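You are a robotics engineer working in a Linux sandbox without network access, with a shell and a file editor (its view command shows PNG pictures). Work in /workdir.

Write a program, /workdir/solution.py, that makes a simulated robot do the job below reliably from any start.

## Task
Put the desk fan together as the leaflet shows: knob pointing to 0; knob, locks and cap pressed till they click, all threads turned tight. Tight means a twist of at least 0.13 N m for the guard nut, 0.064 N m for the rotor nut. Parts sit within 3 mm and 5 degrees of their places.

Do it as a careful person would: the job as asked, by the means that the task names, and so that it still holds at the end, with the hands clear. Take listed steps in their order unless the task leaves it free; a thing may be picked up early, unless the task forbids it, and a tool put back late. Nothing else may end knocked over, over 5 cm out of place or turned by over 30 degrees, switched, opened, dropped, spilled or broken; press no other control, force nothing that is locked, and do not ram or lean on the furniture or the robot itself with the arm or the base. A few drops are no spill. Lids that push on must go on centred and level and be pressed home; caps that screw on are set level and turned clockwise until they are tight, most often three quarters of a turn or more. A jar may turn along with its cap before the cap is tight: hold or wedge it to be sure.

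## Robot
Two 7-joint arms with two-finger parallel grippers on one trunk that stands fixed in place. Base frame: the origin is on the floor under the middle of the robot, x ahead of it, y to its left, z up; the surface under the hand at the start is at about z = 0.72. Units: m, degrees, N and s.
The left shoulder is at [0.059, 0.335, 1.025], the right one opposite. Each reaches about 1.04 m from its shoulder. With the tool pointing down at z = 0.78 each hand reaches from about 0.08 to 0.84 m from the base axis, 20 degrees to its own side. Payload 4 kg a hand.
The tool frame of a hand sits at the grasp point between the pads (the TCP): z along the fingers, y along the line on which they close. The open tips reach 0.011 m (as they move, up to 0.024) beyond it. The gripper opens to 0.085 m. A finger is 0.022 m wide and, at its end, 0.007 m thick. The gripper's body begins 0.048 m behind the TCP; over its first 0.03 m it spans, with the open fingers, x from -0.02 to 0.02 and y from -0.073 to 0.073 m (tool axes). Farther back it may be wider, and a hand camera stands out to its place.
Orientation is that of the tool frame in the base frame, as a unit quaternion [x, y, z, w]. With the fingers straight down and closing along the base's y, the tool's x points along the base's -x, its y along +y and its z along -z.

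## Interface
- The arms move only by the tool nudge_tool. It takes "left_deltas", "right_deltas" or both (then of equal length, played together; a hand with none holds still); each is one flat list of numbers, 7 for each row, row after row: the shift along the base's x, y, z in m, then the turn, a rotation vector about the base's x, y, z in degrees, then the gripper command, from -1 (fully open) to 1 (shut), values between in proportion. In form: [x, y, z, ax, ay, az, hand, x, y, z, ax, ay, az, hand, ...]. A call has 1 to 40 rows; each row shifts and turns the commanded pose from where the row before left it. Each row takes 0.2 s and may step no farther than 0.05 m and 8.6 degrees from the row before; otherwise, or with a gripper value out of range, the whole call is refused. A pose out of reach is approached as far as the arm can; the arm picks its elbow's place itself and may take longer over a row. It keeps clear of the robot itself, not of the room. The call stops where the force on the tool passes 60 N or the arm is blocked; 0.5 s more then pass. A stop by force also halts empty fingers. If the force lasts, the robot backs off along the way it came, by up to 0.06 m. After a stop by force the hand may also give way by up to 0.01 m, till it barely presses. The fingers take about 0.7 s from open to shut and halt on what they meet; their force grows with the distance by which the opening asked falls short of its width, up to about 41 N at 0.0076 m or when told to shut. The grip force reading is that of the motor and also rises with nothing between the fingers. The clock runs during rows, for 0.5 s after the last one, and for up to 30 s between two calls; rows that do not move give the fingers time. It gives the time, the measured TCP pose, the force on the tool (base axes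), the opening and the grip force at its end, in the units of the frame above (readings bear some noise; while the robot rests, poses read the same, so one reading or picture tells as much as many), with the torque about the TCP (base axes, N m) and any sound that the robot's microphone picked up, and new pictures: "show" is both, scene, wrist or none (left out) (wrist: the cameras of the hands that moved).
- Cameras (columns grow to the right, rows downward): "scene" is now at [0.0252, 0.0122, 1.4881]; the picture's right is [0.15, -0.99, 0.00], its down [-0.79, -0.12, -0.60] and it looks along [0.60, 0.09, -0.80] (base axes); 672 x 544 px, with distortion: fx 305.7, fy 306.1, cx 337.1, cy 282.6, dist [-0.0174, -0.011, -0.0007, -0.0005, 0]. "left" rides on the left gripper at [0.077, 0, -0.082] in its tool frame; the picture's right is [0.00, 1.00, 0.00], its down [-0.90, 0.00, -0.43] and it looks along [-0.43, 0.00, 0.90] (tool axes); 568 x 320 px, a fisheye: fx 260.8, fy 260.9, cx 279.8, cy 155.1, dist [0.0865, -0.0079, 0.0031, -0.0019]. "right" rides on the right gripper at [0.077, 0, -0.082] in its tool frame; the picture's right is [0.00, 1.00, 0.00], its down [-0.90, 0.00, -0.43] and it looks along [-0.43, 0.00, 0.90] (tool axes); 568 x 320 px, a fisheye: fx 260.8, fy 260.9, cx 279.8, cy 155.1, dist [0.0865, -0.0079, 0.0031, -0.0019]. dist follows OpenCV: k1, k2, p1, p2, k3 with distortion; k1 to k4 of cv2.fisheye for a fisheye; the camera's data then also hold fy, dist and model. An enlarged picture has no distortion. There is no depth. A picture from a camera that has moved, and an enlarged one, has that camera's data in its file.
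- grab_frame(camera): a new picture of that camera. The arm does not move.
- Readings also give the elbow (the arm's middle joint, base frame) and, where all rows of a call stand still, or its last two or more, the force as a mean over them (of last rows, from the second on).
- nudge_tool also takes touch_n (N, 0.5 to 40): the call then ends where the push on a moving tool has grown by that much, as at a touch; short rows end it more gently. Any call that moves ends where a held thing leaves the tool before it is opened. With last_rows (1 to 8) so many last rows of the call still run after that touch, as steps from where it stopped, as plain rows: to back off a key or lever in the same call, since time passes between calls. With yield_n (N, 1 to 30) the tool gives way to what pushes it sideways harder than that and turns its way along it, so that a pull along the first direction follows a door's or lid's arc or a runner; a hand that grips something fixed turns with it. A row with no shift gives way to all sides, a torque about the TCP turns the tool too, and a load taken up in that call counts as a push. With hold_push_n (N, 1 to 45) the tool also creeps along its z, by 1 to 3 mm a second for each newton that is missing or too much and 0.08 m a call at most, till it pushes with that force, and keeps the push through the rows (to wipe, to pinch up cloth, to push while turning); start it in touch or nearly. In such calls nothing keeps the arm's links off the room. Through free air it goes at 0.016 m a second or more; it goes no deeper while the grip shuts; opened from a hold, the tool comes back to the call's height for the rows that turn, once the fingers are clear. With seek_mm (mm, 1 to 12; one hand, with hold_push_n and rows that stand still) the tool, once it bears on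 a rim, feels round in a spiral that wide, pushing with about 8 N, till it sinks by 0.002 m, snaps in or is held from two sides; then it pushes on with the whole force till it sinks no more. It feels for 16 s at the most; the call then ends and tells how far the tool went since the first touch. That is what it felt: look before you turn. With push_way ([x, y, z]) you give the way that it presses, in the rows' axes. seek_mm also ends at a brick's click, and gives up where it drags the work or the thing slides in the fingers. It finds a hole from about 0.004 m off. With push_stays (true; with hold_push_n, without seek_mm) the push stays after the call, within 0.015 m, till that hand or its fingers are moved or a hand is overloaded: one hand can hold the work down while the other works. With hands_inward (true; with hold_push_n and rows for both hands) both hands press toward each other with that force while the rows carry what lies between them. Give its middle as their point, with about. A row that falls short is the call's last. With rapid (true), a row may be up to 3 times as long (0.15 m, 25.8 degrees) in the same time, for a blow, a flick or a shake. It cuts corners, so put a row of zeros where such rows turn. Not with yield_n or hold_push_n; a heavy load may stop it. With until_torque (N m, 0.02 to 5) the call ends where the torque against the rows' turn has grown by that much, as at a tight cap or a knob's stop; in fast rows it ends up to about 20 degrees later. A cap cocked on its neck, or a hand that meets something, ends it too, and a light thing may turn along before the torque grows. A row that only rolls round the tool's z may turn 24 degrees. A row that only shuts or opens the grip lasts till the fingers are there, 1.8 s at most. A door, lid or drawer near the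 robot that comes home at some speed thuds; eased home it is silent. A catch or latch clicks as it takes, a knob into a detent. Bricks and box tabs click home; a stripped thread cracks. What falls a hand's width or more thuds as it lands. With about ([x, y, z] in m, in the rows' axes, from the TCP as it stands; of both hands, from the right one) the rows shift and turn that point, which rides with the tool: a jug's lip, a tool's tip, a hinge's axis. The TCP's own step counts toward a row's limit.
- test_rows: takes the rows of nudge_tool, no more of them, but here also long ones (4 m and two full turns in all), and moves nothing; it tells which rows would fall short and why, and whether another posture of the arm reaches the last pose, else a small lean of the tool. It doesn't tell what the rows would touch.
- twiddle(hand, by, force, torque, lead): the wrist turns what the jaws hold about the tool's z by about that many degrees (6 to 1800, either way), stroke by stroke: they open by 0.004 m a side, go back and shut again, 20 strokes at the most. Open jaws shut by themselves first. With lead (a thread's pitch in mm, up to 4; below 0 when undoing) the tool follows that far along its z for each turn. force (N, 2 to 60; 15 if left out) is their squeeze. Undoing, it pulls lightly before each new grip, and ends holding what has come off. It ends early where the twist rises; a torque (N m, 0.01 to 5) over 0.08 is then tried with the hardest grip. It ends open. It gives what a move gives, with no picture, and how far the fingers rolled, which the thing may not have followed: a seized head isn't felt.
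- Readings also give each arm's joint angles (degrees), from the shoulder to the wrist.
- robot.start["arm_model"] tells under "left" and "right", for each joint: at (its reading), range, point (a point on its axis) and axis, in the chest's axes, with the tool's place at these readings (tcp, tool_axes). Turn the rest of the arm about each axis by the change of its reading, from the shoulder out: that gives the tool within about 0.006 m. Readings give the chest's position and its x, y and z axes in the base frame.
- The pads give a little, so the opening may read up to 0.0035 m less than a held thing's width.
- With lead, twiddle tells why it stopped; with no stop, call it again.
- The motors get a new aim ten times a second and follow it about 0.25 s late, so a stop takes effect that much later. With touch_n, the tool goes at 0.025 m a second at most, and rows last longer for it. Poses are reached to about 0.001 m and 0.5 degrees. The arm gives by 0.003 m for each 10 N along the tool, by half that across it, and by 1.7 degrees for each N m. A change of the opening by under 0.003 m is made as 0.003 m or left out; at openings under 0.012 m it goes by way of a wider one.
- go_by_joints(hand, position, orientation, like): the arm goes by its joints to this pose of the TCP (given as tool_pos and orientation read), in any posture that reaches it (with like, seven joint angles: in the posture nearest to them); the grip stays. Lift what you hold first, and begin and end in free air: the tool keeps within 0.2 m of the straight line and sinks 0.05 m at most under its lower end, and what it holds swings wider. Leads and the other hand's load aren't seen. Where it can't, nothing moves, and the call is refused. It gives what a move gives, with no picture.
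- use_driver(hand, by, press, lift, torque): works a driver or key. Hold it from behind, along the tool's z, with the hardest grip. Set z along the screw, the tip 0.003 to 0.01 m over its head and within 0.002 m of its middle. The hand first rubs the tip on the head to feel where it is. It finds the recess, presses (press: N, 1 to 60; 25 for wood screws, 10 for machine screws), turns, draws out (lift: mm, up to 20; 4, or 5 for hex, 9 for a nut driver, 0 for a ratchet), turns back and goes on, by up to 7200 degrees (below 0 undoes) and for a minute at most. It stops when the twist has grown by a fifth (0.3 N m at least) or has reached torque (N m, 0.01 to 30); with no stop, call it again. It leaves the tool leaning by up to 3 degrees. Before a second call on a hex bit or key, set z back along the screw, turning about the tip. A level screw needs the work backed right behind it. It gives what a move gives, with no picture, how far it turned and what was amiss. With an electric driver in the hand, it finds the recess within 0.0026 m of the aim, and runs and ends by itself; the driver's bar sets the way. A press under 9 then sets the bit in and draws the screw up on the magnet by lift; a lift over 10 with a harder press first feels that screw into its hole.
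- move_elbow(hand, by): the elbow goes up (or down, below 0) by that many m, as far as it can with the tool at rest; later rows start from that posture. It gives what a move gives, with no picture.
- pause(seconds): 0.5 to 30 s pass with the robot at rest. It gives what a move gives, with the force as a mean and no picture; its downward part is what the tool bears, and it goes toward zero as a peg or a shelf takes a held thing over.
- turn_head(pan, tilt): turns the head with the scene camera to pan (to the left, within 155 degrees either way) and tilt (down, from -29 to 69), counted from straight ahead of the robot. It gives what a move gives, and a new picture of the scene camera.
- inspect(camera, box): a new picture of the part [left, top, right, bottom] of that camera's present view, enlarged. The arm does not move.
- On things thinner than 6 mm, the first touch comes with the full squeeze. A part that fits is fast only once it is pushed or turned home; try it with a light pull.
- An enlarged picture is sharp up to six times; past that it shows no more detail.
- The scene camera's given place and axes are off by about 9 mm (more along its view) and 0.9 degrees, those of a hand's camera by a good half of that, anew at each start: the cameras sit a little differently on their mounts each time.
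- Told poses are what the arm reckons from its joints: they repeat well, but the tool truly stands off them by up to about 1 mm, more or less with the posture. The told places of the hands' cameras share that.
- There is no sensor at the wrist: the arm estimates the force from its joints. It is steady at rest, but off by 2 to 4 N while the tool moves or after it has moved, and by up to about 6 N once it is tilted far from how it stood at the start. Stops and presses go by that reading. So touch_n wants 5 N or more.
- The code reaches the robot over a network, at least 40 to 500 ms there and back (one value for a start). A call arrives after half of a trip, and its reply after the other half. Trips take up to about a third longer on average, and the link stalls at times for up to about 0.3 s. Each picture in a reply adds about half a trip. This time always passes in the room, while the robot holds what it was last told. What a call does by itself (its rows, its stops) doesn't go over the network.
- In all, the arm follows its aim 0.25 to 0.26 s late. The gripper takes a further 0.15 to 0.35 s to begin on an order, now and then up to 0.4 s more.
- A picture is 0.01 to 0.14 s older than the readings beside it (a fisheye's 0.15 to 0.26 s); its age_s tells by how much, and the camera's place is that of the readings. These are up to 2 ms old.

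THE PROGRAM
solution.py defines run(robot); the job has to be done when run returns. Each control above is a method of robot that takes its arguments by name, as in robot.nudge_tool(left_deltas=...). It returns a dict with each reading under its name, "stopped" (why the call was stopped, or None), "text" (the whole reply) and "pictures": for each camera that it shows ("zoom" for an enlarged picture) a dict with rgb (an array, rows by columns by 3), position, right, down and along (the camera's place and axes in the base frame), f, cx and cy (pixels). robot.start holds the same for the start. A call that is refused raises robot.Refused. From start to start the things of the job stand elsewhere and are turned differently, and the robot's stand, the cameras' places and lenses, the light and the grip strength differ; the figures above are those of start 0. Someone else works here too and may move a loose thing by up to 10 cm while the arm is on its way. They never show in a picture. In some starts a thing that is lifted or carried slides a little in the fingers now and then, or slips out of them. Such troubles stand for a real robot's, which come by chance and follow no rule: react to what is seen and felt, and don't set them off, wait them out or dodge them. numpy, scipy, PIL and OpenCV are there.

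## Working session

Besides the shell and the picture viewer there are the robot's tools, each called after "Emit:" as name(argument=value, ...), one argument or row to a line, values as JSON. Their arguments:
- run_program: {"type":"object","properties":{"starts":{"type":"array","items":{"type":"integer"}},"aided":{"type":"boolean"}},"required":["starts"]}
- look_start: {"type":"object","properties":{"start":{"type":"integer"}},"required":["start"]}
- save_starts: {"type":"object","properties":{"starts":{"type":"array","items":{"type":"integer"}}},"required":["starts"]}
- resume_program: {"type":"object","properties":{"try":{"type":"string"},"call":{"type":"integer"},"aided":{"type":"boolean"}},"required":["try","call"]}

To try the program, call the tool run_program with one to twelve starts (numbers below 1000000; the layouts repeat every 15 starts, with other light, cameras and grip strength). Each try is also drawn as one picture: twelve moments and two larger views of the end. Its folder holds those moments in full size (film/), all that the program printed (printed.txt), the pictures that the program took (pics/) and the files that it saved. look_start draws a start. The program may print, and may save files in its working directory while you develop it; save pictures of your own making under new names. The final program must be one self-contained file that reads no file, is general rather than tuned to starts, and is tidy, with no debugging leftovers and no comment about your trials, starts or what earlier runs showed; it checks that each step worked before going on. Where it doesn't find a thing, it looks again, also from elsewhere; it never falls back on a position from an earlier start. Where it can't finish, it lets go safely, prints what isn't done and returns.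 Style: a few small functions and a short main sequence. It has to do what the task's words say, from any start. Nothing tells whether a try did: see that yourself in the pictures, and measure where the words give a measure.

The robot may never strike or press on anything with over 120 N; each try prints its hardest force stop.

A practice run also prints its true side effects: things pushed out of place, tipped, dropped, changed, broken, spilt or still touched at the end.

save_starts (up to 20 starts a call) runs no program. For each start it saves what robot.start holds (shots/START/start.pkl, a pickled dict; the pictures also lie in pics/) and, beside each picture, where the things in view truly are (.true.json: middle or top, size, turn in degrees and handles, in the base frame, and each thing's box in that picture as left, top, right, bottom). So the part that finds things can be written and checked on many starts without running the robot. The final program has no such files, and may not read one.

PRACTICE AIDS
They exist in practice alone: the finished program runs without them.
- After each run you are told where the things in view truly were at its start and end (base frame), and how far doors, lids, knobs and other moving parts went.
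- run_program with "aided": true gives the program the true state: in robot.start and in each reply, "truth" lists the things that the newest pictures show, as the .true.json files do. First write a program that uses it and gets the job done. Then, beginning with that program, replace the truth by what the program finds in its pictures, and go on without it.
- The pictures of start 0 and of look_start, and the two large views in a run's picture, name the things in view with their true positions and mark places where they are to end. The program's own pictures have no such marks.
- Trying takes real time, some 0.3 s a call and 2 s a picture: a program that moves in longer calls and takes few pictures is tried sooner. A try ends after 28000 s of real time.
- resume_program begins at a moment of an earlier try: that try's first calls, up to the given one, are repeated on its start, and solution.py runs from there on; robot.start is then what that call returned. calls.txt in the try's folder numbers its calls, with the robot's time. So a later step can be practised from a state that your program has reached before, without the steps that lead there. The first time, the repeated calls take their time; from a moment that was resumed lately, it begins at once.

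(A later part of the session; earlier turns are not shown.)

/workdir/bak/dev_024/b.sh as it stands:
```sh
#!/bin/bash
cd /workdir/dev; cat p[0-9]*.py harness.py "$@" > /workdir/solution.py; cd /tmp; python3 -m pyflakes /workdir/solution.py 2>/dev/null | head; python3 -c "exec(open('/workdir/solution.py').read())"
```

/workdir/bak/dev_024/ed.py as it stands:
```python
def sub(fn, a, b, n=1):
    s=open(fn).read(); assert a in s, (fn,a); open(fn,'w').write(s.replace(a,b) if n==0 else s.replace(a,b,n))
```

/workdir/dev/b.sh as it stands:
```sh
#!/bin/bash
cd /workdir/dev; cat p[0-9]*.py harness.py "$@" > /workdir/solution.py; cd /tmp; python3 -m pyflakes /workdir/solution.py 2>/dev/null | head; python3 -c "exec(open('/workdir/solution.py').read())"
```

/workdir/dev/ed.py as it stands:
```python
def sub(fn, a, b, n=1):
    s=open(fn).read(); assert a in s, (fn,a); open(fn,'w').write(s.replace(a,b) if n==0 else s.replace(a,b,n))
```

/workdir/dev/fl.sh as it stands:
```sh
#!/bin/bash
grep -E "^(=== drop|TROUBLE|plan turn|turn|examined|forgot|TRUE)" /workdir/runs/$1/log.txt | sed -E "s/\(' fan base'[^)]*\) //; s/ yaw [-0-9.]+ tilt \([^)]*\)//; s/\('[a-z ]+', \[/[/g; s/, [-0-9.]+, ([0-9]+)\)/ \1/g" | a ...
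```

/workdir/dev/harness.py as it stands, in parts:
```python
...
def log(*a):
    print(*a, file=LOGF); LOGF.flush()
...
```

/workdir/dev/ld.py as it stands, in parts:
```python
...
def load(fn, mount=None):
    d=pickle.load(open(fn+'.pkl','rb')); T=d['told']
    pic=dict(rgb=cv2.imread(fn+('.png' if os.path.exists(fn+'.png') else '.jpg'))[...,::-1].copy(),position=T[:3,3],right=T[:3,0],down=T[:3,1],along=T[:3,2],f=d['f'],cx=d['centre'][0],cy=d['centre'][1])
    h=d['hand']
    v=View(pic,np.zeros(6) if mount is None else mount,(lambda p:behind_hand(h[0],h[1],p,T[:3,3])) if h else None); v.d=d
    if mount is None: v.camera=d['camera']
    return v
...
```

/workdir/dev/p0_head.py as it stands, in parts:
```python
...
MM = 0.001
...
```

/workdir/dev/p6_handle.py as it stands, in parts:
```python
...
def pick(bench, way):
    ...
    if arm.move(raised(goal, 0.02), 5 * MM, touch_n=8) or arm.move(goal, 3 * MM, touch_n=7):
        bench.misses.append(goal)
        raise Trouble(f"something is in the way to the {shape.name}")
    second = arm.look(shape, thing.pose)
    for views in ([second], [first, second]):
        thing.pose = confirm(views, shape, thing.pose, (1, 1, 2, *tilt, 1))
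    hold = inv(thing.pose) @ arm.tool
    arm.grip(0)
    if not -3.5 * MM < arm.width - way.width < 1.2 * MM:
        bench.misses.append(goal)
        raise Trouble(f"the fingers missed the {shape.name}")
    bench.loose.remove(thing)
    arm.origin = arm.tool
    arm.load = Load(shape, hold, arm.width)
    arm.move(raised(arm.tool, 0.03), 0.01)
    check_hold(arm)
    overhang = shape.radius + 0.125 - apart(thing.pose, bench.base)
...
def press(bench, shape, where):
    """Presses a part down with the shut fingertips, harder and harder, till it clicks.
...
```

```bash
cd /workdir/runs; cat > ../dev/tu.sh <<'EOF'
#!/bin/bash
awk '/^turn [0-9]/{printf "\n%s %s %s %s | ", $2,$5,$7,$10; f=1} f&&/touch_n/{print $0; f=0}' /workdir/runs/$1/log.txt | sed -E "s/#[0-9]+ [0-9]+s nudge//; s/\{'touch_n': 6\}//; s/ F=.*g=[0-9.]+//; s/hardest press[^N]*N//" | grep . | cut -c1-150
EOF
chmod +x ../dev/tu.sh; ../dev/tu.sh 035_start110; W=110 ../dev/fl.sh 035_start110 | tail -9; grep -B9 "fingers missed" 035*/log.txt | cut -c1-170
```

```text
126 86 -0 (634.4,324.7,784.7) |    l  p=[619.2,325.7,778.1] h=-1.0 q=[10,85,11,128,-8,-117,-15]
126 86 0 (633.9,324.4,775.3) |    l  p=[616.4,324.2,777.8] h=-1.3 q=[-15,87,-14,128,16,-116,23]
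126 86 -0 (633.9,324.4,777.4) |    l  p=[616.8,324.8,778.0] h=-1.1 q=[12,86,13,129,-10,-118,-18]
126 86 0 (633.9,324.3,777.7) |    l  p=[618.2,324.3,777.8] h=-1.5 q=[-21,89,-20,127,21,-113,31]
ex guard nut (611,324,738) tilt 180 score 0.94 ring 0.97 end -1.00 False [0.611, 0.325], 0.724 180
pl guard nut 3.1 left lean -40 roll 75 width 47 at (611,324,738)
turn 126 to lean 86 roll 0 room 10 (633,324,777)
ex guard nut (615,314,724) tilt 0 score 0.76 ring 0.43 end 0.77 True [0.615, 0.314], 0.724 0
=== drop guard nut
pl guard nut 3.1 left lean -40 roll 85 width 47 at (615,314,738)
TROUBLE the fingers missed the guard nut 309
forgot guard nut (615,317,738) 0.24
ex guard nut (615,310,724) tilt 0 score 0.71 ring 0.53 end -1.00 True [0.615, 0.311], 0.724 0
fit f0304_58_guardnut 0.56 (614.8,317.3,739.7) yaw -154.9 tilt (0.0,-0.0) moved [0.0, 0.4, 0.3] -0.1
  #305 566s nudge l  p=[616.3,329.4,821.7] h=85.2 F=[0.6,-1.2,-1.4] T=[-0.05,0.04,-0.05] w=59.2 g=0.1 q=[-23,58,-9,69,-30,72,-53]
  #306 570s nudge l {'touch_n': 8} p=[616.3,330.7,770.6] h=85.2 F=[-0.2,-0.8,0.1] T=[0.04,-0.05,0.01] w=59.2 g=0.0 q=[-24,63,-10,69,-30,68,-50]
  #307 572s nudge l {'touch_n': 7} p=[616.1,330.4,751.5] h=85.2 F=[0.4,-0.1,-0.1] T=[-0.06,-0.12,0.1] w=59.2 g=0.0 q=[-24,65,-10,69,-30,67,-50]
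fit f0308_59_guardnut 0.75 (614.8,317.5,738.7) yaw -154.9 tilt (0.0,-0.0) moved [-0.0, 0.2, -1.1] -0.0
fit f0308_60_guardnut 0.75 (614.8,317.7,738.7) yaw -154.9 tilt (0.0,-0.0) moved [-0.0, 0.5, -1.0] -0.0
fit f0308_61_guardnut 0.60 (614.8,317.2,738.6) yaw -154.9 tilt (0.0,-0.0) moved [-0.0, -0.3, -0.0] -0.0
fit f0308_62_guardnut 0.60 (614.8,316.7,738.5) yaw -154.8 tilt (0.0,-0.0) moved [-0.0, -0.7, -0.1] -0.1
  #309 574s nudge l  p=[616.6,330.7,755.0] h=85.2 F=[0.3,1.6,6.1] T=[-0.16,0.04,-0.06] w=43.2 g=42.9 q=[-24,65,-10,69,-30,67,-50]
TROUBLE the fingers missed the guard nut 309
```

```bash
cd /workdir/dev; python3 - <<'EOF'
from ed import sub
sub('p6_handle.py', "if not -3.5 * MM < arm.width", "if not -max(3.5 * MM, way.width / 9) < arm.width")
EOF
./b.sh; mkdir -p ../bak/dev_035; cp *.py *.sh ../bak/dev_035/
```

```text
(no output)
```

Emit:
run_program(
  starts=[104,105,107,112,113,101],
  aided=true,
)

```text
start 104: the program ran to its end; ended at 1166 s after 519 calls; force stops 0; side effects: none; picture: runs/036_start104/film.png
truly, at the start (base frame, m): desk fan base middle [0.548, 0.1, 0.798], turned -126.0 degrees; rear fan guard middle [0.497, 0.364, 0.753], turned -89.0 degrees; fan rotor middle [0.694, 0.403, 0.737], turned -44.0 degrees; front fan guard middle [0.502, -0.17, 0.748], turned -90.0 degrees; speed knob middle [0.676, -0.068, 0.732], turned -52.0 degrees; guard nut middle [0.651, 0.279, 0.731], turned -89.0 degrees; rotor nut middle [0.726, 0.28, 0.732], turned -89.0 degrees; guard lock middle [0.629, -0.3, 0.727], turned 92.0 degrees; guard lock middle [0.65, -0.143, 0.731], turned -90.0 degrees; guard lock middle [0.65, -0.197, 0.731], turned -90.0 degrees; guard lock middle [0.65, -0.251, 0.731], turned -90.0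 degrees; centre cap middle [0.716, -0.264, 0.73], turned 142.0 degrees; guard draining tray middle [0.59, -0.17, 0.726], turned -90.0 degrees; rotor draining tray middle [0.585, 0.366, 0.726], turned -89.0 degrees; screwdriver middle [0.83, -0.369, 0.731], turned 84.0 degrees
truly, at the end (base frame, m): desk fan base middle [0.548, 0.1, 0.798], turned -127.0 degrees; rear fan guard middle [0.58, 0.076, 0.849], turned -127.0 degrees; fan rotor middle [0.58, 0.076, 0.855], turned -127.0 degrees; front fan guard middle [0.581, 0.076, 0.888], turned -37.0 degrees; speed knob middle [0.483, 0.149, 0.757], turned -127.0 degrees; guard nut middle [0.58, 0.076, 0.832], turned -45.0 degrees; rotor nut middle [0.58, 0.076, 0.876], turned -112.0 degrees; guard lock middle [0.475, 0.061, 0.877], turned 25.0 degrees; guard lock middle [0.686, 0.091, 0.877], turned -60.0 degrees; guard lock middle [0.565, 0.182, 0.877], turned -115.0 degrees; guard lock middle [0.596, -0.03, 0.877], turned 8.0 degrees; centre cap middle [0.581, 0.076, 0.913], turned 89.0 degrees; cabinet top panel middle [0.484, -0.715, 0.74], turned -94.0 degrees; rotor draining tray middle [0.585, 0.366, 0.726], turned -89.0 degrees; right pink door pivot pin middle [0.658, 0.799, 0.866], slid to -0.0 (shut 0.0, open 0.008); right pink door handle screw middle [0.691, 0.783, 0.884], turned to 0.0 degrees (shut 0.0, open 720.0)
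truly, parts that move: right pink door pivot pin slides from 0 (shut) to 8 (open) mm: -0 at the start, -0 to -0 on the way, -0 at the end; right pink door handle screw turns from 0 (shut) to 720 (open) degrees: 0 at the start, 0 to 0 on the way, 0 at the end; left teal door pivot pin slides from 0 (shut) to 8 (open) mm: -0 at the start, -0 to -0 on the way, -0 at the end
Trying again: the part slipped out of the fingers.
Trying again: the part slipped out of the fingers.
The fan is put together.

start 105: the program ran to its end; ended at 1356 s after 513 calls; force stops 0; side effects: none; picture: runs/036_start105/film.png
truly, at the start (base frame, m): desk fan base middle [0.557, 0.124, 0.798], turned -91.0 degrees; rear fan guard middle [0.486, 0.361, 0.753], turned -86.0 degrees; fan rotor middle [0.681, 0.409, 0.737], turned -41.0 degrees; front fan guard middle [0.502, -0.17, 0.748], turned -90.0 degrees; speed knob middle [0.725, -0.125, 0.732], turned -90.0 degrees; guard nut middle [0.644, 0.283, 0.731], turned -86.0 degrees; rotor nut middle [0.719, 0.288, 0.732], turned -86.0 degrees; guard lock middle [0.625, -0.089, 0.731], turned -94.0 degrees; guard lock middle [0.644, -0.198, 0.731], turned -29.0 degrees; guard lock middle [0.687, -0.278, 0.731], turned -84.0 degrees; guard lock middle [0.629, -0.248, 0.731], turned 120.0 degrees; centre cap middle [0.744, -0.213, 0.73], turned 90.0 degrees; guard draining tray middle [0.59, -0.17, 0.726], turned -90.0 degrees; rotor draining tray middle [0.574, 0.367, 0.726], turned -86.0 degrees; screwdriver middle [0.83, -0.369, 0.731], turned 84.0 degrees
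truly, at the end (base frame, m): desk fan base middle [0.557, 0.127, 0.798], turned -92.0 degrees; rear fan guard middle [0.597, 0.125, 0.849], turned -92.0 degrees; fan rotor middle [0.597, 0.126, 0.855], turned -93.0 degrees; front fan guard middle [0.597, 0.125, 0.888], turned -92.0 degrees; speed knob middle [0.475, 0.13, 0.757], turned -92.0 degrees; guard nut middle [0.597, 0.125, 0.832], turned 171.0 degrees; rotor nut middle [0.597, 0.125, 0.876], turned -62.0 degrees; guard lock middle [0.675, 0.198, 0.877], turned -27.0 degrees; guard lock middle [0.524, 0.203, 0.877], turned -26.0 degrees; guard lock middle [0.518, 0.052, 0.877], turned -107.0 degrees; guard lock middle [0.67, 0.047, 0.877], turned 133.0 degrees; centre cap middle [0.597, 0.125, 0.913], turned 118.0 degrees; cabinet top panel middle [0.484, -0.715, 0.74], turned -94.0 degrees; rotor draining tray middle [0.574, 0.367, 0.726], turned -86.0 degrees; right pink door pivot pin middle [0.658, 0.799, 0.866], slid to -0.0 (shut 0.0, open 0.008)
truly, parts that move: right pink door pivot pin slides from 0 (shut) to 8 (open) mm: -0 at the start, -0 to -0 on the way, -0 at the end; left pink door pivot pin slides from 0 (shut) to 8 (open) mm: -0 at the start, -0 to -0 on the way, -0 at the end; right orange cabinet door turns from 0 (shut) to 150 (open) degrees: 0 at the start, 0 to 0 on the way, 0 at the end
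Trying again: the part slipped out of the fingers.
The fan is put together.

start 107: the program ran to its end; ended at 861 s after 365 calls; force stops 0; side effects: none; picture: runs/036_start107/film.png
truly, at the start (base frame, m): desk fan base middle [0.575, 0.019, 0.798], turned 89.0 degrees; rear fan guard middle [0.528, 0.311, 0.753], turned -88.0 degrees; fan rotor middle [0.724, 0.354, 0.737], turned -43.0 degrees; front fan guard middle [0.552, -0.237, 0.748], turned -87.0 degrees; speed knob middle [0.787, -0.146, 0.732], turned -77.0 degrees; guard nut middle [0.684, 0.229, 0.731], turned -88.0 degrees; rotor nut middle [0.759, 0.232, 0.732], turned -88.0 degrees; guard lock middle [0.74, -0.218, 0.731], turned 35.0 degrees; guard lock middle [0.679, -0.172, 0.731], turned -73.0 degrees; guard lock middle [0.671, -0.227, 0.731], turned 4.0 degrees; guard lock middle [0.731, -0.163, 0.731], turned 162.0 degrees; centre cap middle [0.808, -0.249, 0.73], turned -50.0 degrees; guard draining tray middle [0.64, -0.231, 0.726], turned -87.0 degrees; rotor draining tray middle [0.616, 0.314, 0.726], turned -88.0 degrees; screwdriver middle [0.88, -0.418, 0.731], turned 84.0 degrees
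truly, at the end (base frame, m): desk fan base middle [0.575, 0.02, 0.798], turned 89.0 degrees; rear fan guard middle [0.535, 0.02, 0.849], turned -91.0 degrees; fan rotor middle [0.535, 0.02, 0.855], turned -91.0 degrees; front fan guard middle [0.552, -0.237, 0.748], turned -87.0 degrees; speed knob middle [0.657, 0.018, 0.757], turned 89.0 degrees; guard nut middle [0.535, 0.02, 0.832], turned -53.0 degrees; rotor nut middle [0.759, 0.232, 0.732], turned -88.0 degrees; guard lock middle [0.74, -0.218, 0.731], turned 35.0 degrees; guard lock middle [0.679, -0.172, 0.731], turned -73.0 degrees; guard lock middle [0.671, -0.227, 0.731], turned 4.0 degrees; guard lock middle [0.731, -0.163, 0.731], turned 162.0 degrees; centre cap middle [0.808, -0.249, 0.73], turned -50.0 degrees; cabinet top panel middle [0.534, -0.765, 0.74], turned -94.0 degrees; rotor draining tray middle [0.616, 0.314, 0.726], turned -88.0 degrees; right pink door pivot pin middle [0.708, 0.75, 0.866], slid to -0.0 (shut 0.0, open 0.008)
truly, parts that move: right pink door pivot pin slides from 0 (shut) to 8 (open) mm: -0 at the start, -0 to -0 on the way, -0 at the end; left pink door pivot pin slides from 0 (shut) to 8 (open) mm: -0 at the start, -0 to -0 on the way, -0 at the end; right orange cabinet door turns from 0 (shut) to 150 (open) degrees: 0 at the start, 0 to 0 on the way, 0 at the end
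Trying again: the knob does not sit right.
Trying again: the rotor nut is not where it was.
Trying again: the rotor nut is not where it was.
Trying again: the rotor nut is not where it was.
Trying again: the rotor nut is not where it was.
Trying again: the rotor nut is not where it was.
Trying again: the rotor nut is not where it was.
Trying again: the rotor nut is not where it was.
Trying again: the rotor nut is not where it was.
Trying again: the rotor nut is not where it was.
Trying again: the rotor nut is not where it was.
Giving up: it failed too often. Not done: rotor nut, front guard, lock, lock, lock, lock, cap

start 112: the program ran to its end; ended at 1233 s after 482 calls; force stops 0; side effects: none; picture: runs/036_start112/film.png
truly, at the start (base frame, m): desk fan base middle [0.61, 0.042, 0.798], turned 178.0 degrees; rear fan guard middle [0.541, 0.307, 0.753], turned -90.0 degrees; fan rotor middle [0.739, 0.343, 0.737], turned -45.0 degrees; front fan guard middle [0.578, -0.217, 0.748], turned 2.0 degrees; speed knob middle [0.776, -0.155, 0.732], turned -116.0 degrees; guard nut middle [0.694, 0.22, 0.731], turned -90.0 degrees; rotor nut middle [0.769, 0.22, 0.732], turned -90.0 degrees; guard lock middle [0.7, -0.139, 0.731], turned -90.0 degrees; guard lock middle [0.727, -0.205, 0.731], turned 66.0 degrees; guard lock middle [0.717, -0.351, 0.727], turned -55.0 degrees; guard lock middle [0.7, -0.301, 0.731], turned -90.0 degrees; centre cap middle [0.784, -0.294, 0.73], turned -156.0 degrees; rotor draining tray middle [0.629, 0.308, 0.726], turned -90.0 degrees; guard draining tray middle [0.64, -0.22, 0.726], turned -90.0 degrees
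truly, at the end (base frame, m): desk fan base middle [0.611, 0.041, 0.798], turned 177.0 degrees; rear fan guard middle [0.609, 0.001, 0.849], turned -92.0 degrees; fan rotor middle [0.609, 0.001, 0.855], turned -92.0 degrees; front fan guard middle [0.609, 0.001, 0.888], turned -2.0 degrees; speed knob middle [0.615, 0.123, 0.757], turned 178.0 degrees; guard nut middle [0.609, 0.001, 0.832], turned -53.0 degrees; rotor nut middle [0.609, 0.001, 0.876], turned -77.0 degrees; guard lock middle [0.682, -0.077, 0.877], turned -153.0 degrees; guard lock middle [0.536, 0.08, 0.877], turned 36.0 degrees; guard lock middle [0.531, -0.071, 0.877], turned -120.0 degrees; guard lock middle [0.687, 0.074, 0.877], turned -47.0 degrees; centre cap middle [0.609, 0.001, 0.913], turned -128.0 degrees; cabinet top panel middle [0.534, -0.765, 0.74], turned -94.0 degrees; rotor draining tray middle [0.629, 0.308, 0.726], turned -90.0 degrees; right pink door pivot pin middle [0.708, 0.749, 0.866], slid to -0.0 (shut 0.0, open 0.008)
truly, parts that move: right pink door pivot pin slides from 0 (shut) to 8 (open) mm: -0 at the start, -0 to -0 on the way, -0 at the end; right pink door handle screw turns from 0 (shut) to 720 (open) degrees: 0 at the start, 0 to 0 on the way, 0 at the end; right orange cabinet door turns from 0 (shut) to 150 (open) degrees: 0 at the start, 0 to 0 on the way, 0 at the end
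The fan is put together.

start 113: the program ran to its end; ended at 1237 s after 511 calls; force stops 0; side effects: none; picture: runs/036_start113/film.png
truly, at the start (base frame, m): desk fan base middle [0.546, -0.06, 0.798], turned -10.0 degrees; rear fan guard middle [0.503, 0.202, 0.753], turned -87.0 degrees; fan rotor middle [0.698, 0.248, 0.737], turned -42.0 degrees; front fan guard middle [0.502, -0.32, 0.748], turned -90.0 degrees; speed knob middle [0.736, -0.294, 0.732], turned -35.0 degrees; guard nut middle [0.66, 0.123, 0.731], turned -87.0 degrees; rotor nut middle [0.735, 0.127, 0.732], turned -87.0 degrees; guard lock middle [0.625, -0.453, 0.727], turned -113.0 degrees; guard lock middle [0.692, -0.246, 0.731], turned 41.0 degrees; guard lock middle [0.621, -0.314, 0.731], turned -87.0 degrees; guard lock middle [0.626, -0.366, 0.731], turned -46.0 degrees; centre cap middle [0.761, -0.382, 0.73], turned -54.0 degrees; rotor draining tray middle [0.59, 0.207, 0.726], turned -87.0 degrees; guard draining tray middle [0.59, -0.32, 0.726], turned -90.0 degrees
truly, at the end (base frame, m): desk fan base middle [0.544, -0.059, 0.798], turned -11.0 degrees; rear fan guard middle [0.551, -0.02, 0.849], turned -101.0 degrees; fan rotor middle [0.551, -0.02, 0.855], turned -101.0 degrees; front fan guard middle [0.552, -0.02, 0.888], turned -101.0 degrees; speed knob middle [0.529, -0.14, 0.757], turned -10.0 degrees; guard nut middle [0.551, -0.02, 0.832], turned -78.0 degrees; rotor nut middle [0.551, -0.02, 0.876], turned -86.0 degrees; guard lock middle [0.64, 0.04, 0.877], turned 11.0 degrees; guard lock middle [0.463, -0.08, 0.877], turned 74.0 degrees; guard lock middle [0.611, -0.108, 0.877], turned 8.0 degrees; guard lock middle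 [0.491, 0.069, 0.877], turned -74.0 degrees; centre cap middle [0.552, -0.02, 0.913], turned -19.0 degrees; right pink door pivot pin middle [0.658, 0.65, 0.866], slid to -0.0 (shut 0.0, open 0.008); right pink door handle screw middle [0.691, 0.633, 0.884], turned to 0.0 degrees (shut 0.0, open 720.0); guard draining tray middle [0.59, -0.32, 0.726], turned -90.0 degrees
truly, parts that move: right pink door pivot pin slides from 0 (shut) to 8 (open) mm: -0 at the start, -0 to -0 on the way, -0 at the end; right pink door handle screw turns from 0 (shut) to 720 (open) degrees: 0 at the start, 0 to 0 on the way, 0 at the end
The fan is put together.

start 101: the program ran to its end; ended at 1431 s after 623 calls; force stops 0; side effects: none; picture: runs/036_start101/film.png
truly, at the start (base frame, m): desk fan base middle [0.486, 0.006, 0.798], turned -136.0 degrees; rear fan guard middle [0.502, 0.27, 0.753], turned -90.0 degrees; fan rotor middle [0.7, 0.305, 0.737], turned -45.0 degrees; front fan guard middle [0.502, -0.27, 0.748], turned -90.0 degrees; speed knob middle [0.724, -0.186, 0.732], turned -72.0 degrees; guard nut middle [0.655, 0.182, 0.731], turned -90.0 degrees; rotor nut middle [0.73, 0.182, 0.732], turned -90.0 degrees; guard lock middle [0.581, -0.405, 0.727], turned -100.0 degrees; guard lock middle [0.67, -0.251, 0.731], turned 56.0 degrees; guard lock middle [0.66, -0.378, 0.731], turned 95.0 degrees; guard lock middle [0.65, -0.351, 0.731], turned -90.0 degrees; centre cap middle [0.725, -0.31, 0.73], turned -90.0 degrees; rotor draining tray middle [0.59, 0.27, 0.726], turned -90.0 degrees; guard draining tray middle [0.59, -0.27, 0.726], turned -90.0 degrees
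truly, at the end (base frame, m): desk fan base middle [0.488, 0.008, 0.798], turned -139.0 degrees; rear fan guard middle [0.514, -0.022, 0.849], turned -139.0 degrees; fan rotor middle [0.514, -0.022, 0.855], turned -139.0 degrees; front fan guard middle [0.514, -0.022, 0.888], turned -49.0 degrees; speed knob middle [0.434, 0.07, 0.757], turned -139.0 degrees; guard nut middle [0.514, -0.022, 0.832], turned -74.0 degrees; rotor nut middle [0.514, -0.022, 0.876], turned -79.0 degrees; guard lock middle [0.621, -0.029, 0.877], turned -104.0 degrees; guard lock middle [0.507, -0.129, 0.877], turned 143.0 degrees; guard lock middle [0.521, 0.085, 0.877], turned -163.0 degrees; guard lock middle [0.407, -0.015, 0.877], turned -66.0 degrees; centre cap middle [0.514, -0.022, 0.913], turned -49.0 degrees; cabinet top panel middle [0.484, -0.815, 0.74], turned -94.0 degrees; rotor draining tray middle [0.59, 0.27, 0.726], turned -90.0 degrees
truly, parts that move: right orange cabinet door turns from 0 (shut) to 150 (open) degrees: 0 at the start, 0 to 0 on the way, 0 at the end
Trying again: the fingers missed the lock.
Trying again: something is in the way to the lock.
Trying again: something is in the way to the lock.
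Trying again: something is in the way to the lock.
Trying again: something is in the way to the lock.
Trying again: something is in the way to the lock.
Trying again: something is in the way to the lock.
Trying again: something is in the way to the lock.
The fan is put together.
```

```bash
cd /workdir/runs/036_start107; awk '/=== s3/{f=1} f&&/^(plan|fit.*rotornut|TROUBLE|forgot|overview|examined|tumbled)/{print}' log.txt | head -22 | cut -c1-150; grep -B8 "knob does not sit" log.txt | grep -E "^(fit|rel|TRUE|land)" | cut -c1-150; cd ../036_start101;  awk '/=== s5/{f=1} f&&/^(plan|TROUBLE|forgot|overview|examined)/{print}' log.txt | sed -E 's/ tilt \(-?0.0,-?0.0\)//g; s/ strain [0-9. ]*room/ room/' | head -40 | cut -c1-140
```

```text
plan rotor nut cost 7.71 right open 36 lean 20 roll 101 -8 strain 0.45 0.00 room 0.3 3.7 seat yaw -150 at (565.5,-338.2,724.0) yaw 9.2 tilt (0.0,0.0)
fit f0234_30_rotornut 0.30 (565.6,-338.5,724.0) yaw 8.6 tilt (0.0,0.0) moved [0.1, -0.3, 0.1] -0.6
fit f0234_31_rotornut 0.31 (565.6,-338.5,724.3) yaw 8.3 tilt (0.0,0.0) moved [0.1, -0.2, 0.3] -0.9
TROUBLE the rotor nut is not where it was 234
plan rotor nut cost 4.69 right open 42 lean 20 roll -81 7 strain 0.23 0.00 room 2.1 3.6 seat yaw 45 at (566.2,-339.5,724.0) yaw 9.3 tilt (0.0,0.0)
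fit f0248_34_rotornut 0.30 (566.8,-340.9,723.9) yaw 9.3 tilt (0.0,0.0) moved [0.6, -1.4, -0.0] 0.0
fit f0248_35_rotornut 0.28 (566.9,-340.9,724.0) yaw 9.4 tilt (0.0,0.0) moved [0.6, -1.4, -0.0] 0.1
TROUBLE the rotor nut is not where it was 248
plan rotor nut cost 4.61 right open 42 lean 20 roll -80 7 strain 0.23 0.00 room 2.1 3.6 seat yaw 45 at (566.1,-339.9,724.0) yaw 9.3 tilt (0.0,0.0)
fit f0262_38_rotornut 0.27 (566.4,-341.1,724.0) yaw 9.0 tilt (0.0,0.0) moved [0.3, -1.2, 0.0] -0.4
fit f0262_39_rotornut 0.18 (564.2,-342.0,724.4) yaw 8.2 tilt (0.0,0.0) moved [-1.9, -2.1, 0.5] -1.2
TROUBLE the rotor nut is not where it was 262
plan rotor nut cost 4.68 right open 42 lean 30 roll -81 7 strain 0.23 0.00 room 2.0 3.6 seat yaw 45 at (566.2,-339.7,724.0) yaw 9.3 tilt (0.0,0.0)
fit f0276_42_rotornut 0.35 (565.9,-339.7,724.0) yaw 9.3 tilt (0.0,0.0) moved [-0.3, -0.0, -0.0] -0.0
fit f0276_43_rotornut 0.33 (566.6,-339.6,723.9) yaw 7.3 tilt (0.0,0.0) moved [0.4, 0.1, -0.1] -2.0
TROUBLE the rotor nut is not where it was 276
plan rotor nut cost 4.80 right open 42 lean 20 roll -81 7 strain 0.23 0.00 room 2.1 3.6 seat yaw 45 at (566.2,-339.8,724.0) yaw 9.2 tilt (0.0,0.0)
fit f0290_46_rotornut 0.24 (565.9,-340.4,724.0) yaw 9.5 tilt (0.0,0.0) moved [-0.3, -0.6, -0.0] 0.2
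fit f0290_47_rotornut 0.26 (566.6,-342.2,724.5) yaw 5.8 tilt (0.0,0.0) moved [0.4, -2.5, 0.5] -3.4
TROUBLE the rotor nut is not where it was 290
plan rotor nut cost 4.65 right open 42 lean 20 roll -81 7 strain 0.23 0.00 room 2.1 3.6 seat yaw 45 at (566.1,-339.8,724.0) yaw 9.2 tilt (0.0,0.0)
fit f0304_50_rotornut 0.26 (566.7,-341.1,723.9) yaw 9.1 tilt (0.0,0.0) moved [0.6, -1.2, -0.1] -0.1
fit f0080_50_knob 1.05 (656.9,18.0,749.5) yaw 29.9 tilt (0.1,0.2) moved [0.2, -0.1, -0.0] -0.1
fit f0080_51_knob 1.05 (656.9,18.0,749.5) yaw 29.9 tilt (0.1,0.1) moved [0.2, -0.1, -0.1] -0.1
landed knob (0, 0) 0.8 off [0.4 0. ]
fit f0082_52_knob 1.04 (656.6,17.8,749.5) yaw 29.4 tilt (0.1,0.0) moved [-0.3, -0.2, -0.0] -0.5
fit f0082_53_knob 1.04 (656.6,17.8,749.5) yaw 29.3 tilt (0.0,-0.0) moved [-0.3, -0.2, -0.0] -0.6
released knob (0.0,-0.2,0.8) yaw -0.2 tilt (0.1,0.0)
TRUE (' fan base', [0.575, 0.019], 0.72, 89.0, 0) ('peed knob', [0.657, 0.018], 0.749, 29.0, 0)
examined lock (670.5,-250.3,720.0) yaw -0.0 tilt 0 score 0.93 ring 0.17 end -1.00 True
overview lock [651.0, -351.0, 720.0] 0.79
overview lock [660.0, -378.0, 720.0] 0.77
examined lock (650.8,-350.4,720.1) yaw 0.0 tilt 0 score 0.95 ring 0.13 end -1.00 True
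examined lock (660.4,-377.9,720.1) yaw -0.0 tilt 0 score 0.91 ring 0.14 end -1.00 True
plan lock cost 0.14 right open 30 lean 20 roll -29 -47 room 4.6 4.5 seat yaw -195 at (650.8,-350.4,720.1) yaw 0.0
plan lock cost 0.18 right open 30 lean 20 roll -8 62 room 23.2 4.5 seat yaw -135 at (671.0,-249.8,720.0) yaw -0.0
plan lock cost 0.49 right open 30 lean 20 roll 4 44 room 29.7 4.1 seat yaw -135 at (660.4,-377.9,720.1) yaw -0.0
TROUBLE the fingers missed the lock 398
plan lock cost 0.52 right open 30 lean 20 roll -26 44 room 27.2 4.1 seat yaw -105 at (661.7,-375.4,724.2) yaw -0.0
plan lock cost 0.61 right open 30 lean 10 roll 7 -32 room 4.2 3.8 seat yaw -225 at (582.1,-403.6,720.1) yaw 0.0
TROUBLE something is in the way to the lock 451
plan lock cost 2.61 right open 30 lean 10 roll 7 -32 room 4.2 3.8 seat yaw -225 at (582.1,-403.6,720.1) yaw 0.0
TROUBLE something is in the way to the lock 464
plan lock cost 2.84 right open 30 lean 0 roll -12 -22 room 1.7 4.2 seat yaw -195 at (582.3,-403.6,720.0) yaw 0.0
TROUBLE something is in the way to the lock 477
plan lock cost 3.66 right open 24 lean 0 roll 27 -27 room 1.7 4.2 seat yaw -240 at (581.8,-403.8,719.9) yaw 0.0
TROUBLE something is in the way to the lock 490
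plan lock cost 4.61 right open 30 lean 10 roll 7 -32 room 4.3 3.8 seat yaw -225 at (582.2,-403.7,719.8) yaw 0.0
TROUBLE something is in the way to the lock 503
plan lock cost 5.12 right open 30 lean 0 roll 27 -27 room 1.6 4.2 seat yaw -240 at (582.1,-403.4,719.8) yaw 0.0
TROUBLE something is in the way to the lock 516
plan lock cost 5.32 right open 30 lean 0 roll -12 -22 room 1.5 4.2 seat yaw -195 at (581.9,-403.7,719.7) yaw 0.0
TROUBLE something is in the way to the lock 529
plan lock cost 6.62 right open 30 lean 10 roll 7 -32 room 3.9 3.8 seat yaw -225 at (581.8,-403.8,719.7) yaw 0.0
examined cap (728.3,-298.2,720.2) yaw -0.0 tilt 0 score 0.95 ring 0.05 end -1.00 True
plan cap cost 0.35 right open 56 lean 10 roll -3 7 room 19.3 3.1 seat yaw -180 at (728.3,-298.2,720.2) yaw -0.0
```

```bash
cd /workdir/runs; grep -E "^(tray|overview|mount|forgot)" 036_start101/log.txt | head -24 | cut -c1-170; echo; grep -E "^(tray|overview|forgot)" 036_start107/log.txt | head -24| cut -c1-170; ls 036_start101/pics | head -30 | tr '\n' ' '
```

```text
mount left 10 [ -5.6985   5.3776  -4.1813 -12.6163  -8.2773  -1.6284] (514.7,-22.2,720.0) yaw -135.5 tilt (0.0,0.0) [[-0.1, 0.1, 0.1], [-0.4, 0.2, -0.5], [0.1, 0.1, 0.2],
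mount right 10 [-3.5773 -0.4128  7.8437 -4.3797  8.3619 -7.2453] (514.6,-21.2,720.0) yaw -135.6 tilt (0.0,0.0) [[-0.1, 0.2, -2.7], [-0.2, 0.2, 0.5], [0.1, -0.2, -0.7], [0
tray [ 0.4994 -0.2694  0.72  ] (468.0,-346.7,720.0) yaw 0.2 tilt (0.0,0.0) 0.3080827744839278
overview rear guard [443.0, -282.0, 724.0] 0.36
overview front guard [503.0, -269.0, 724.0] 0.87
overview rotor [529.0, -117.0, 720.0] 0.05
overview guard nut [502.0, -118.0, 720.0] 0.05
overview cap [417.0, -340.0, 724.0] 0.05
overview knob [338.0, -362.0, 724.0] 0.01
overview rotor nut [460.0, -366.0, 724.0] 0.41
overview rear guard [503.0, -350.0, 724.0] 0.19
overview rotor [376.0, -572.0, 720.0] 0.1
overview guard nut [384.0, -574.0, 720.0] 0.1
overview cap [385.0, -575.0, 720.0] 0.07
overview knob [573.0, -397.0, 720.0] 0.04
overview rotor nut [336.0, -397.0, 724.0] 0.35
overview lock [581.0, -404.0, 720.0] 0.56
overview lock [577.0, -398.0, 720.0] 0.03
overview lock [577.0, -398.0, 720.0] 0.03
overview lock [577.0, -398.0, 720.0] 0.03
tray [0.4976 0.2708 0.72  ] (584.2,269.9,722.8) yaw -269.6 tilt (0.0,0.0) 0.5562907880863012
overview rear guard [503.0, 269.0, 724.0] 0.83
overview rotor [597.0, 293.0, 724.0] 0.07
overview guard nut [458.0, 138.0, 720.0] 0.06

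tray [ 0.5595 -0.2373  0.72  ] (645.2,-230.6,714.7) yaw -265.7 tilt (0.0,0.0) 0.4506423079495967
overview rear guard [544.0, -172.0, 724.0] 0.45
overview front guard [552.0, -236.0, 724.0] 1.19
overview rotor [509.0, -216.0, 724.0] 0.02
overview guard nut [540.0, -325.0, 724.0] 0.04
overview cap [466.0, -234.0, 724.0] 0.06
overview knob [661.0, -220.0, 724.0] 0.24
overview rotor nut [565.0, -338.0, 724.0] 0.62
overview lock [670.0, -228.0, 724.0] 1.08
overview lock [677.0, -172.0, 724.0] 1.07
overview lock [664.0, -233.0, 724.0] 0.02
overview lock [665.0, -233.0, 724.0] 0.02
overview rear guard [627.0, -242.0, 724.0] 0.33
overview rotor [803.0, -249.0, 724.0] 0.0
overview guard nut [805.0, -249.0, 724.0] 0.47
overview cap [807.0, -249.0, 724.0] 1.23
overview knob [787.0, -146.0, 724.0] 1.2
overview lock [740.0, -218.0, 724.0] 1.51
overview lock [731.0, -163.0, 724.0] 1.19
tray [0.5292 0.3117 0.72  ] (611.8,313.8,718.3) yaw -267.1 tilt (0.0,0.0) 0.5379331811448428
overview rear guard [529.0, 311.0, 724.0] 0.79
overview rotor [639.0, 338.0, 724.0] 0.05
overview guard nut [641.0, 374.0, 724.0] 0.03
overview rotor [725.0, 354.0, 724.0] 0.8
000_left.json 000_left.png 000_right.json 000_right.png 000_scene.json 000_scene.png 007_scene.json 007_scene.png 008_zoom.json 008_zoom.png 009_zoom.json 009_zoom.png 010_zoom.json 010_zoom.png 013_zoom.json 013_zoom.png 015_zoom.json 015_zoom.png 018_zoom.json 018_zoom.png 020_zoom.json 020_zoom.png 023_zoom.json 023_zoom.png 025_zoom.json 025_zoom.png 028_zoom.json 028_zoom.png 031_zoom.json 031_zoom.png 
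```

```bash
cd /workdir/runs; ls 036_start101/pics/*zoom.png | sed -n '22,30p' | xargs -n1 basename | tr '\n' ' '; grep -n -E "^tray|turn_|#[0-9]+ turn" 036_start101/log.txt | head -5 | cut -c1-100; python3 - <<'EOF'
import json,glob
for d in ('036_start101','036_start107'):
    for f in sorted(glob.glob(f'/workdir/runs/{d}/pics/0[0-9][0-9]_zoom.json'))[:30]:
        j=json.load(open(f))
        if j['position'][2]>1.4: print(d, f[-13:], end='; ')
EOF
```

```text
062_zoom.png 065_zoom.png 072_zoom.png 073_zoom.png 075_zoom.png 078_zoom.png 083_zoom.png 086_zoom.png 091_zoom.png 5:  #5 18s turn_ r {'pan': 0,'tilt': 50} p=[380.0,-500.1,1039.5] h=-29.8 F=[0.9,2.9,-1.0] T=[-0.51,0
72:  #55 106s turn_ r {'pan': 0,'tilt': 50} p=[380.1,-500.3,1040.1] h=-29.9 F=[0.4,0.4,-1.1] T=[-0.0
73:tray [ 0.4994 -0.2694  0.72  ] (468.0,-346.7,720.0) yaw 0.2 tilt (0.0,0.0) 0.3080827744839278
96:tray [0.4976 0.2708 0.72  ] (584.2,269.9,722.8) yaw -269.6 tilt (0.0,0.0) 0.5562907880863012
114:trays (450.1,-344.1,720.0) yaw -0.0 tilt (0.0,0.0) (590.8,269.1,720.3) yaw -270.0 tilt (0.0,0.0)
036_start101 008_zoom.json; 036_start101 009_zoom.json; 036_start101 010_zoom.json; 036_start101 072_zoom.json; 036_start101 073_zoom.json; 036_start101 091_zoom.json; 036_start107 008_zoom.json; 036_start107 009_zoom.json; 036_start107 010_zoom.json; 036_start107 060_zoom.json; 036_start107 061_zoom.json; 
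```

```bash
cd /workdir/runs; python3 - <<'EOF'
import cv2,numpy as np
ims=[cv2.imread(f) for f in ('036_start101/pics/072_zoom.png','036_start101/pics/073_zoom.png','036_start107/pics/060_zoom.png')]
print([i.shape for i in ims])
import glob
f=sorted(glob.glob('036_start107/f0234_30*'))[0]; ims.append(cv2.imread(f))
ims=[cv2.resize(i,(560,int(560*i.shape[0]/i.shape[1]))) for i in ims]
h=max(i.shape[0] for i in ims); ims=[np.pad(i,((0,h-i.shape[0]),(0,0),(0,0))) for i in ims]
cv2.imwrite('/tmp/m.png',np.vstack([np.hstack(ims[:2]),np.hstack(ims[2:])]))
EOF
```

```text
[(544, 672, 3), (544, 672, 3), (544, 672, 3)]
```

View /tmp/m.png

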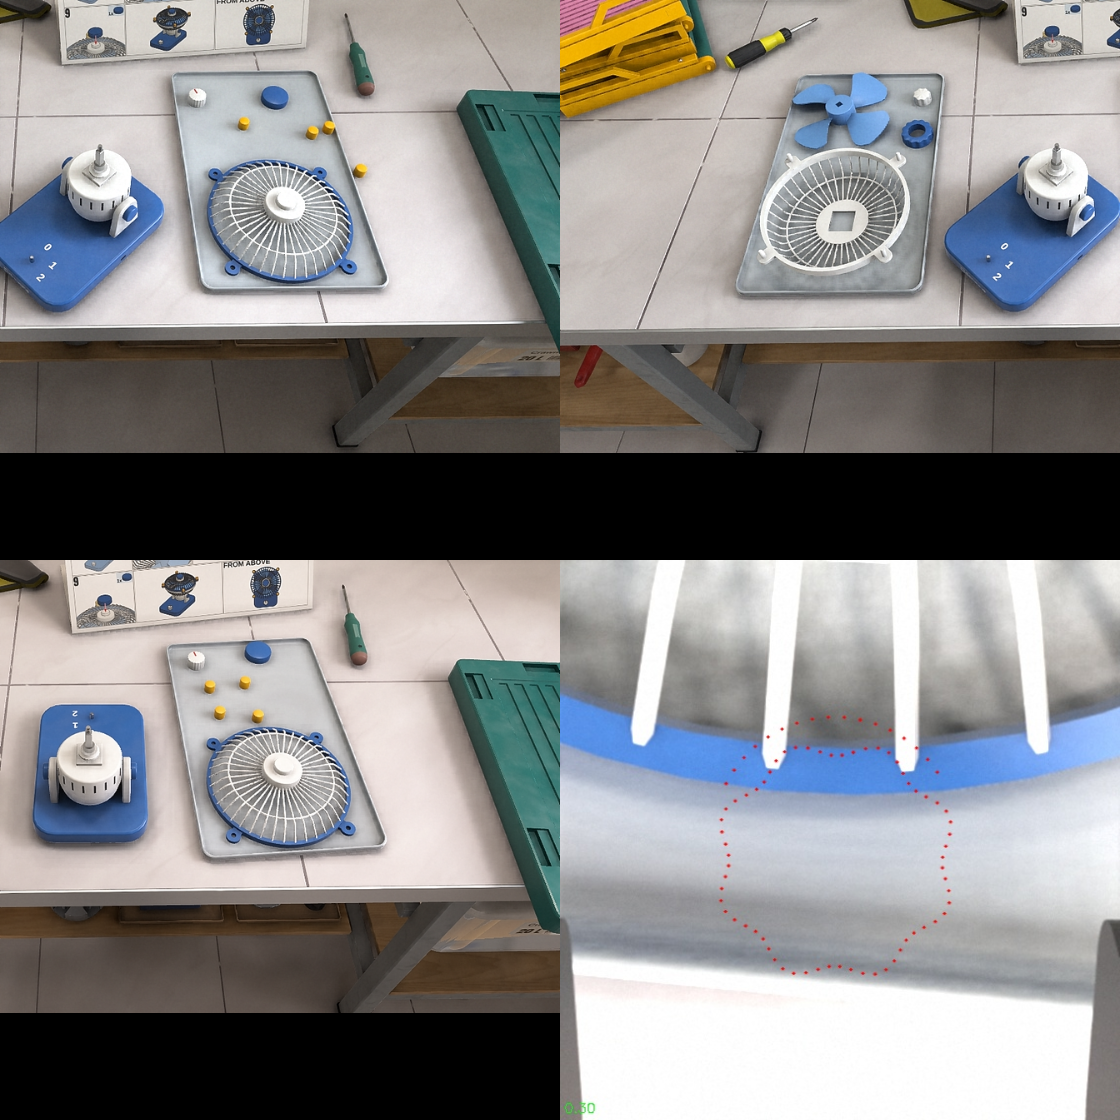

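```bash
cd /workdir/runs; ls 036_start101 | grep -v -E "^(f0|v0)" | tr '\n' ' '; ls 036_start101/pics | grep -c true; cat 036_start101/pics/072_zoom.json | head -c 600; echo; grep -c . /workdir/dev/ld.py; ls /workdir/shots | tr '\n' ' '; for d in 02[234]_* 036_*; do grep -h "^trays" $d/log.txt | sed -E 's/ tilt \([^)]*\)//g' | cut -c1-140 | sed "s/^/$d /"; done; nproc
```

```text
calls.txt film film.png log.txt pics printed.txt solution.py state_s0.pkl state_s1.pkl state_s10.pkl state_s2.pkl state_s3.pkl state_s4.pkl state_s5.pkl state_s6.pkl state_s7.pkl state_s8.pkl state_s9.pkl state_survey.pkl 0
{"position": [0.0293, 0.0, 1.4923], "right": [-0.0003, -1.0, 0.0], "down": [-0.7652, 0.0002, -0.6438], "along": [0.6438, -0.0002, -0.7652], "f": 779.0, "cx": 86.2, "cy": 159.4, "age_s": 0.048}
46
0 1 10 11 12 13 14 2 3 4 5 6 7 8 9 023_start101 trays (591.2,-269.6,720.1) yaw 89.9 (592.2,268.9,720.2) yaw -269.9 scene [-14.0156   9.6161 -10.5159   0.       0.       0.    ] missing []
023_start102 trays (640.3,-170.0,720.0) yaw -269.9 (619.5,373.8,720.1) yaw 89.4 scene [-0.9624  6.6667 -8.4115  0.      0.      0.    ] missing []
023_start104 trays (589.1,-171.6,720.2) yaw 89.9 (436.0,363.0,720.1) yaw -269.0 scene [ -8.4264 -23.5596  -2.38     0.       0.       0.    ] missing ['r
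023_start105 trays (591.7,-170.1,720.1) yaw -269.9 (423.3,356.7,720.1) yaw -266.2 scene [-12.5327 -13.7075  -7.9667   0.       0.       0.    ] missing [
023_start106 trays (523.3,-146.2,720.0) yaw 0.2 (638.9,311.2,720.1) yaw 88.3 scene [-13.8052  -2.7354 -19.8208   0.       0.       0.    ] missing ['cap'
023_start107 trays (639.8,-231.2,719.9) yaw -266.7 (615.3,313.5,720.1) yaw -267.5 scene [  8.0813 -13.8294   8.7705   0.       0.       0.    ] missing [
024_start104 trays (591.4,-172.8,720.9) yaw 89.5 (585.2,366.1,720.4) yaw -269.0 scene [ -9.9905 -24.5756  13.5261   0.       0.       0.    ] missing []
024_start105 trays (591.1,-169.8,720.2) yaw -270.0 (574.3,366.4,720.3) yaw -266.2 scene [-12.5759 -13.5393  -6.4156   0.       0.       0.    ] missing [
024_start106 trays (636.1,-220.6,720.1) yaw -269.7 (639.4,311.6,720.3) yaw 88.3 scene [-17.0664  -4.1446   5.2284   0.       0.       0.    ] missing ['l
024_start107 trays (640.0,-231.6,719.9) yaw -266.6 (616.9,314.1,720.2) yaw -267.7 scene [  8.1696 -13.908    8.8182   0.       0.       0.    ] missing [
024_start108 trays (589.5,-270.9,720.0) yaw 89.9 (580.9,239.8,720.1) yaw -268.7 scene [ 18.2237 -17.7873  -0.8327   0.       0.       0.    ] missing ['l
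024_start109 trays (581.9,-155.4,720.3) yaw -268.9 (577.2,362.2,720.4) yaw -266.3 scene [-1.5249 12.602  -2.8382  0.      0.      0.    ] missing []
024_start110 trays (641.2,-172.2,720.3) yaw 89.9 (640.1,369.5,720.4) yaw -270.0 scene [  7.1025  15.3939 -14.9317   0.       0.       0.    ] missing []
024_start111 trays (580.9,-227.9,720.3) yaw -268.8 (586.5,305.8,720.3) yaw -265.5 scene [11.054   6.4397 11.2302  0.      0.      0.    ] missing []
024_start112 trays (639.3,-219.9,720.2) yaw 89.9 (630.9,308.0,720.4) yaw -269.9 scene [-2.036  -3.7093 -3.8338  0.      0.      0.    ] missing []
024_start113 trays (589.9,-320.3,720.1) yaw 89.9 (590.1,206.3,720.2) yaw -267.0 scene [ -2.9388 -14.9498  -1.4992   0.       0.       0.    ] missing []
036_start101 trays (450.1,-344.1,720.0) yaw -0.0 (590.8,269.1,720.3) yaw -270.0 scene [-14.1224   9.6783 -10.7165   0.       0.       0.    ] missing ['c
036_start104 trays (589.6,-171.6,720.3) yaw 89.9 (586.5,366.0,720.0) yaw -269.0 scene [-10.3939 -24.6342  13.5834   0.       0.       0.    ] missing []
036_start105 trays (591.4,-169.9,720.5) yaw -269.9 (574.3,366.6,720.4) yaw -266.2 scene [-12.6549 -13.5685  -6.6019   0.       0.       0.    ] missing [
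036_start107 trays (639.9,-231.1,719.8) yaw -266.6 (616.6,314.4,720.1) yaw -267.6 scene [  8.1354 -13.9127   8.9714   0.       0.       0.    ] missing [
036_start112 trays (638.9,-219.9,720.4) yaw -270.0 (630.4,308.2,720.2) yaw -269.9 scene [-1.706  -3.2893 -6.7137  0.      0.      0.    ] missing []
036_start113 trays (589.6,-320.3,720.2) yaw -270.0 (591.3,206.1,720.1) yaw -266.8 scene [ -0.3413 -13.7731  -0.6578   0.       0.       0.    ] missing [
2
```

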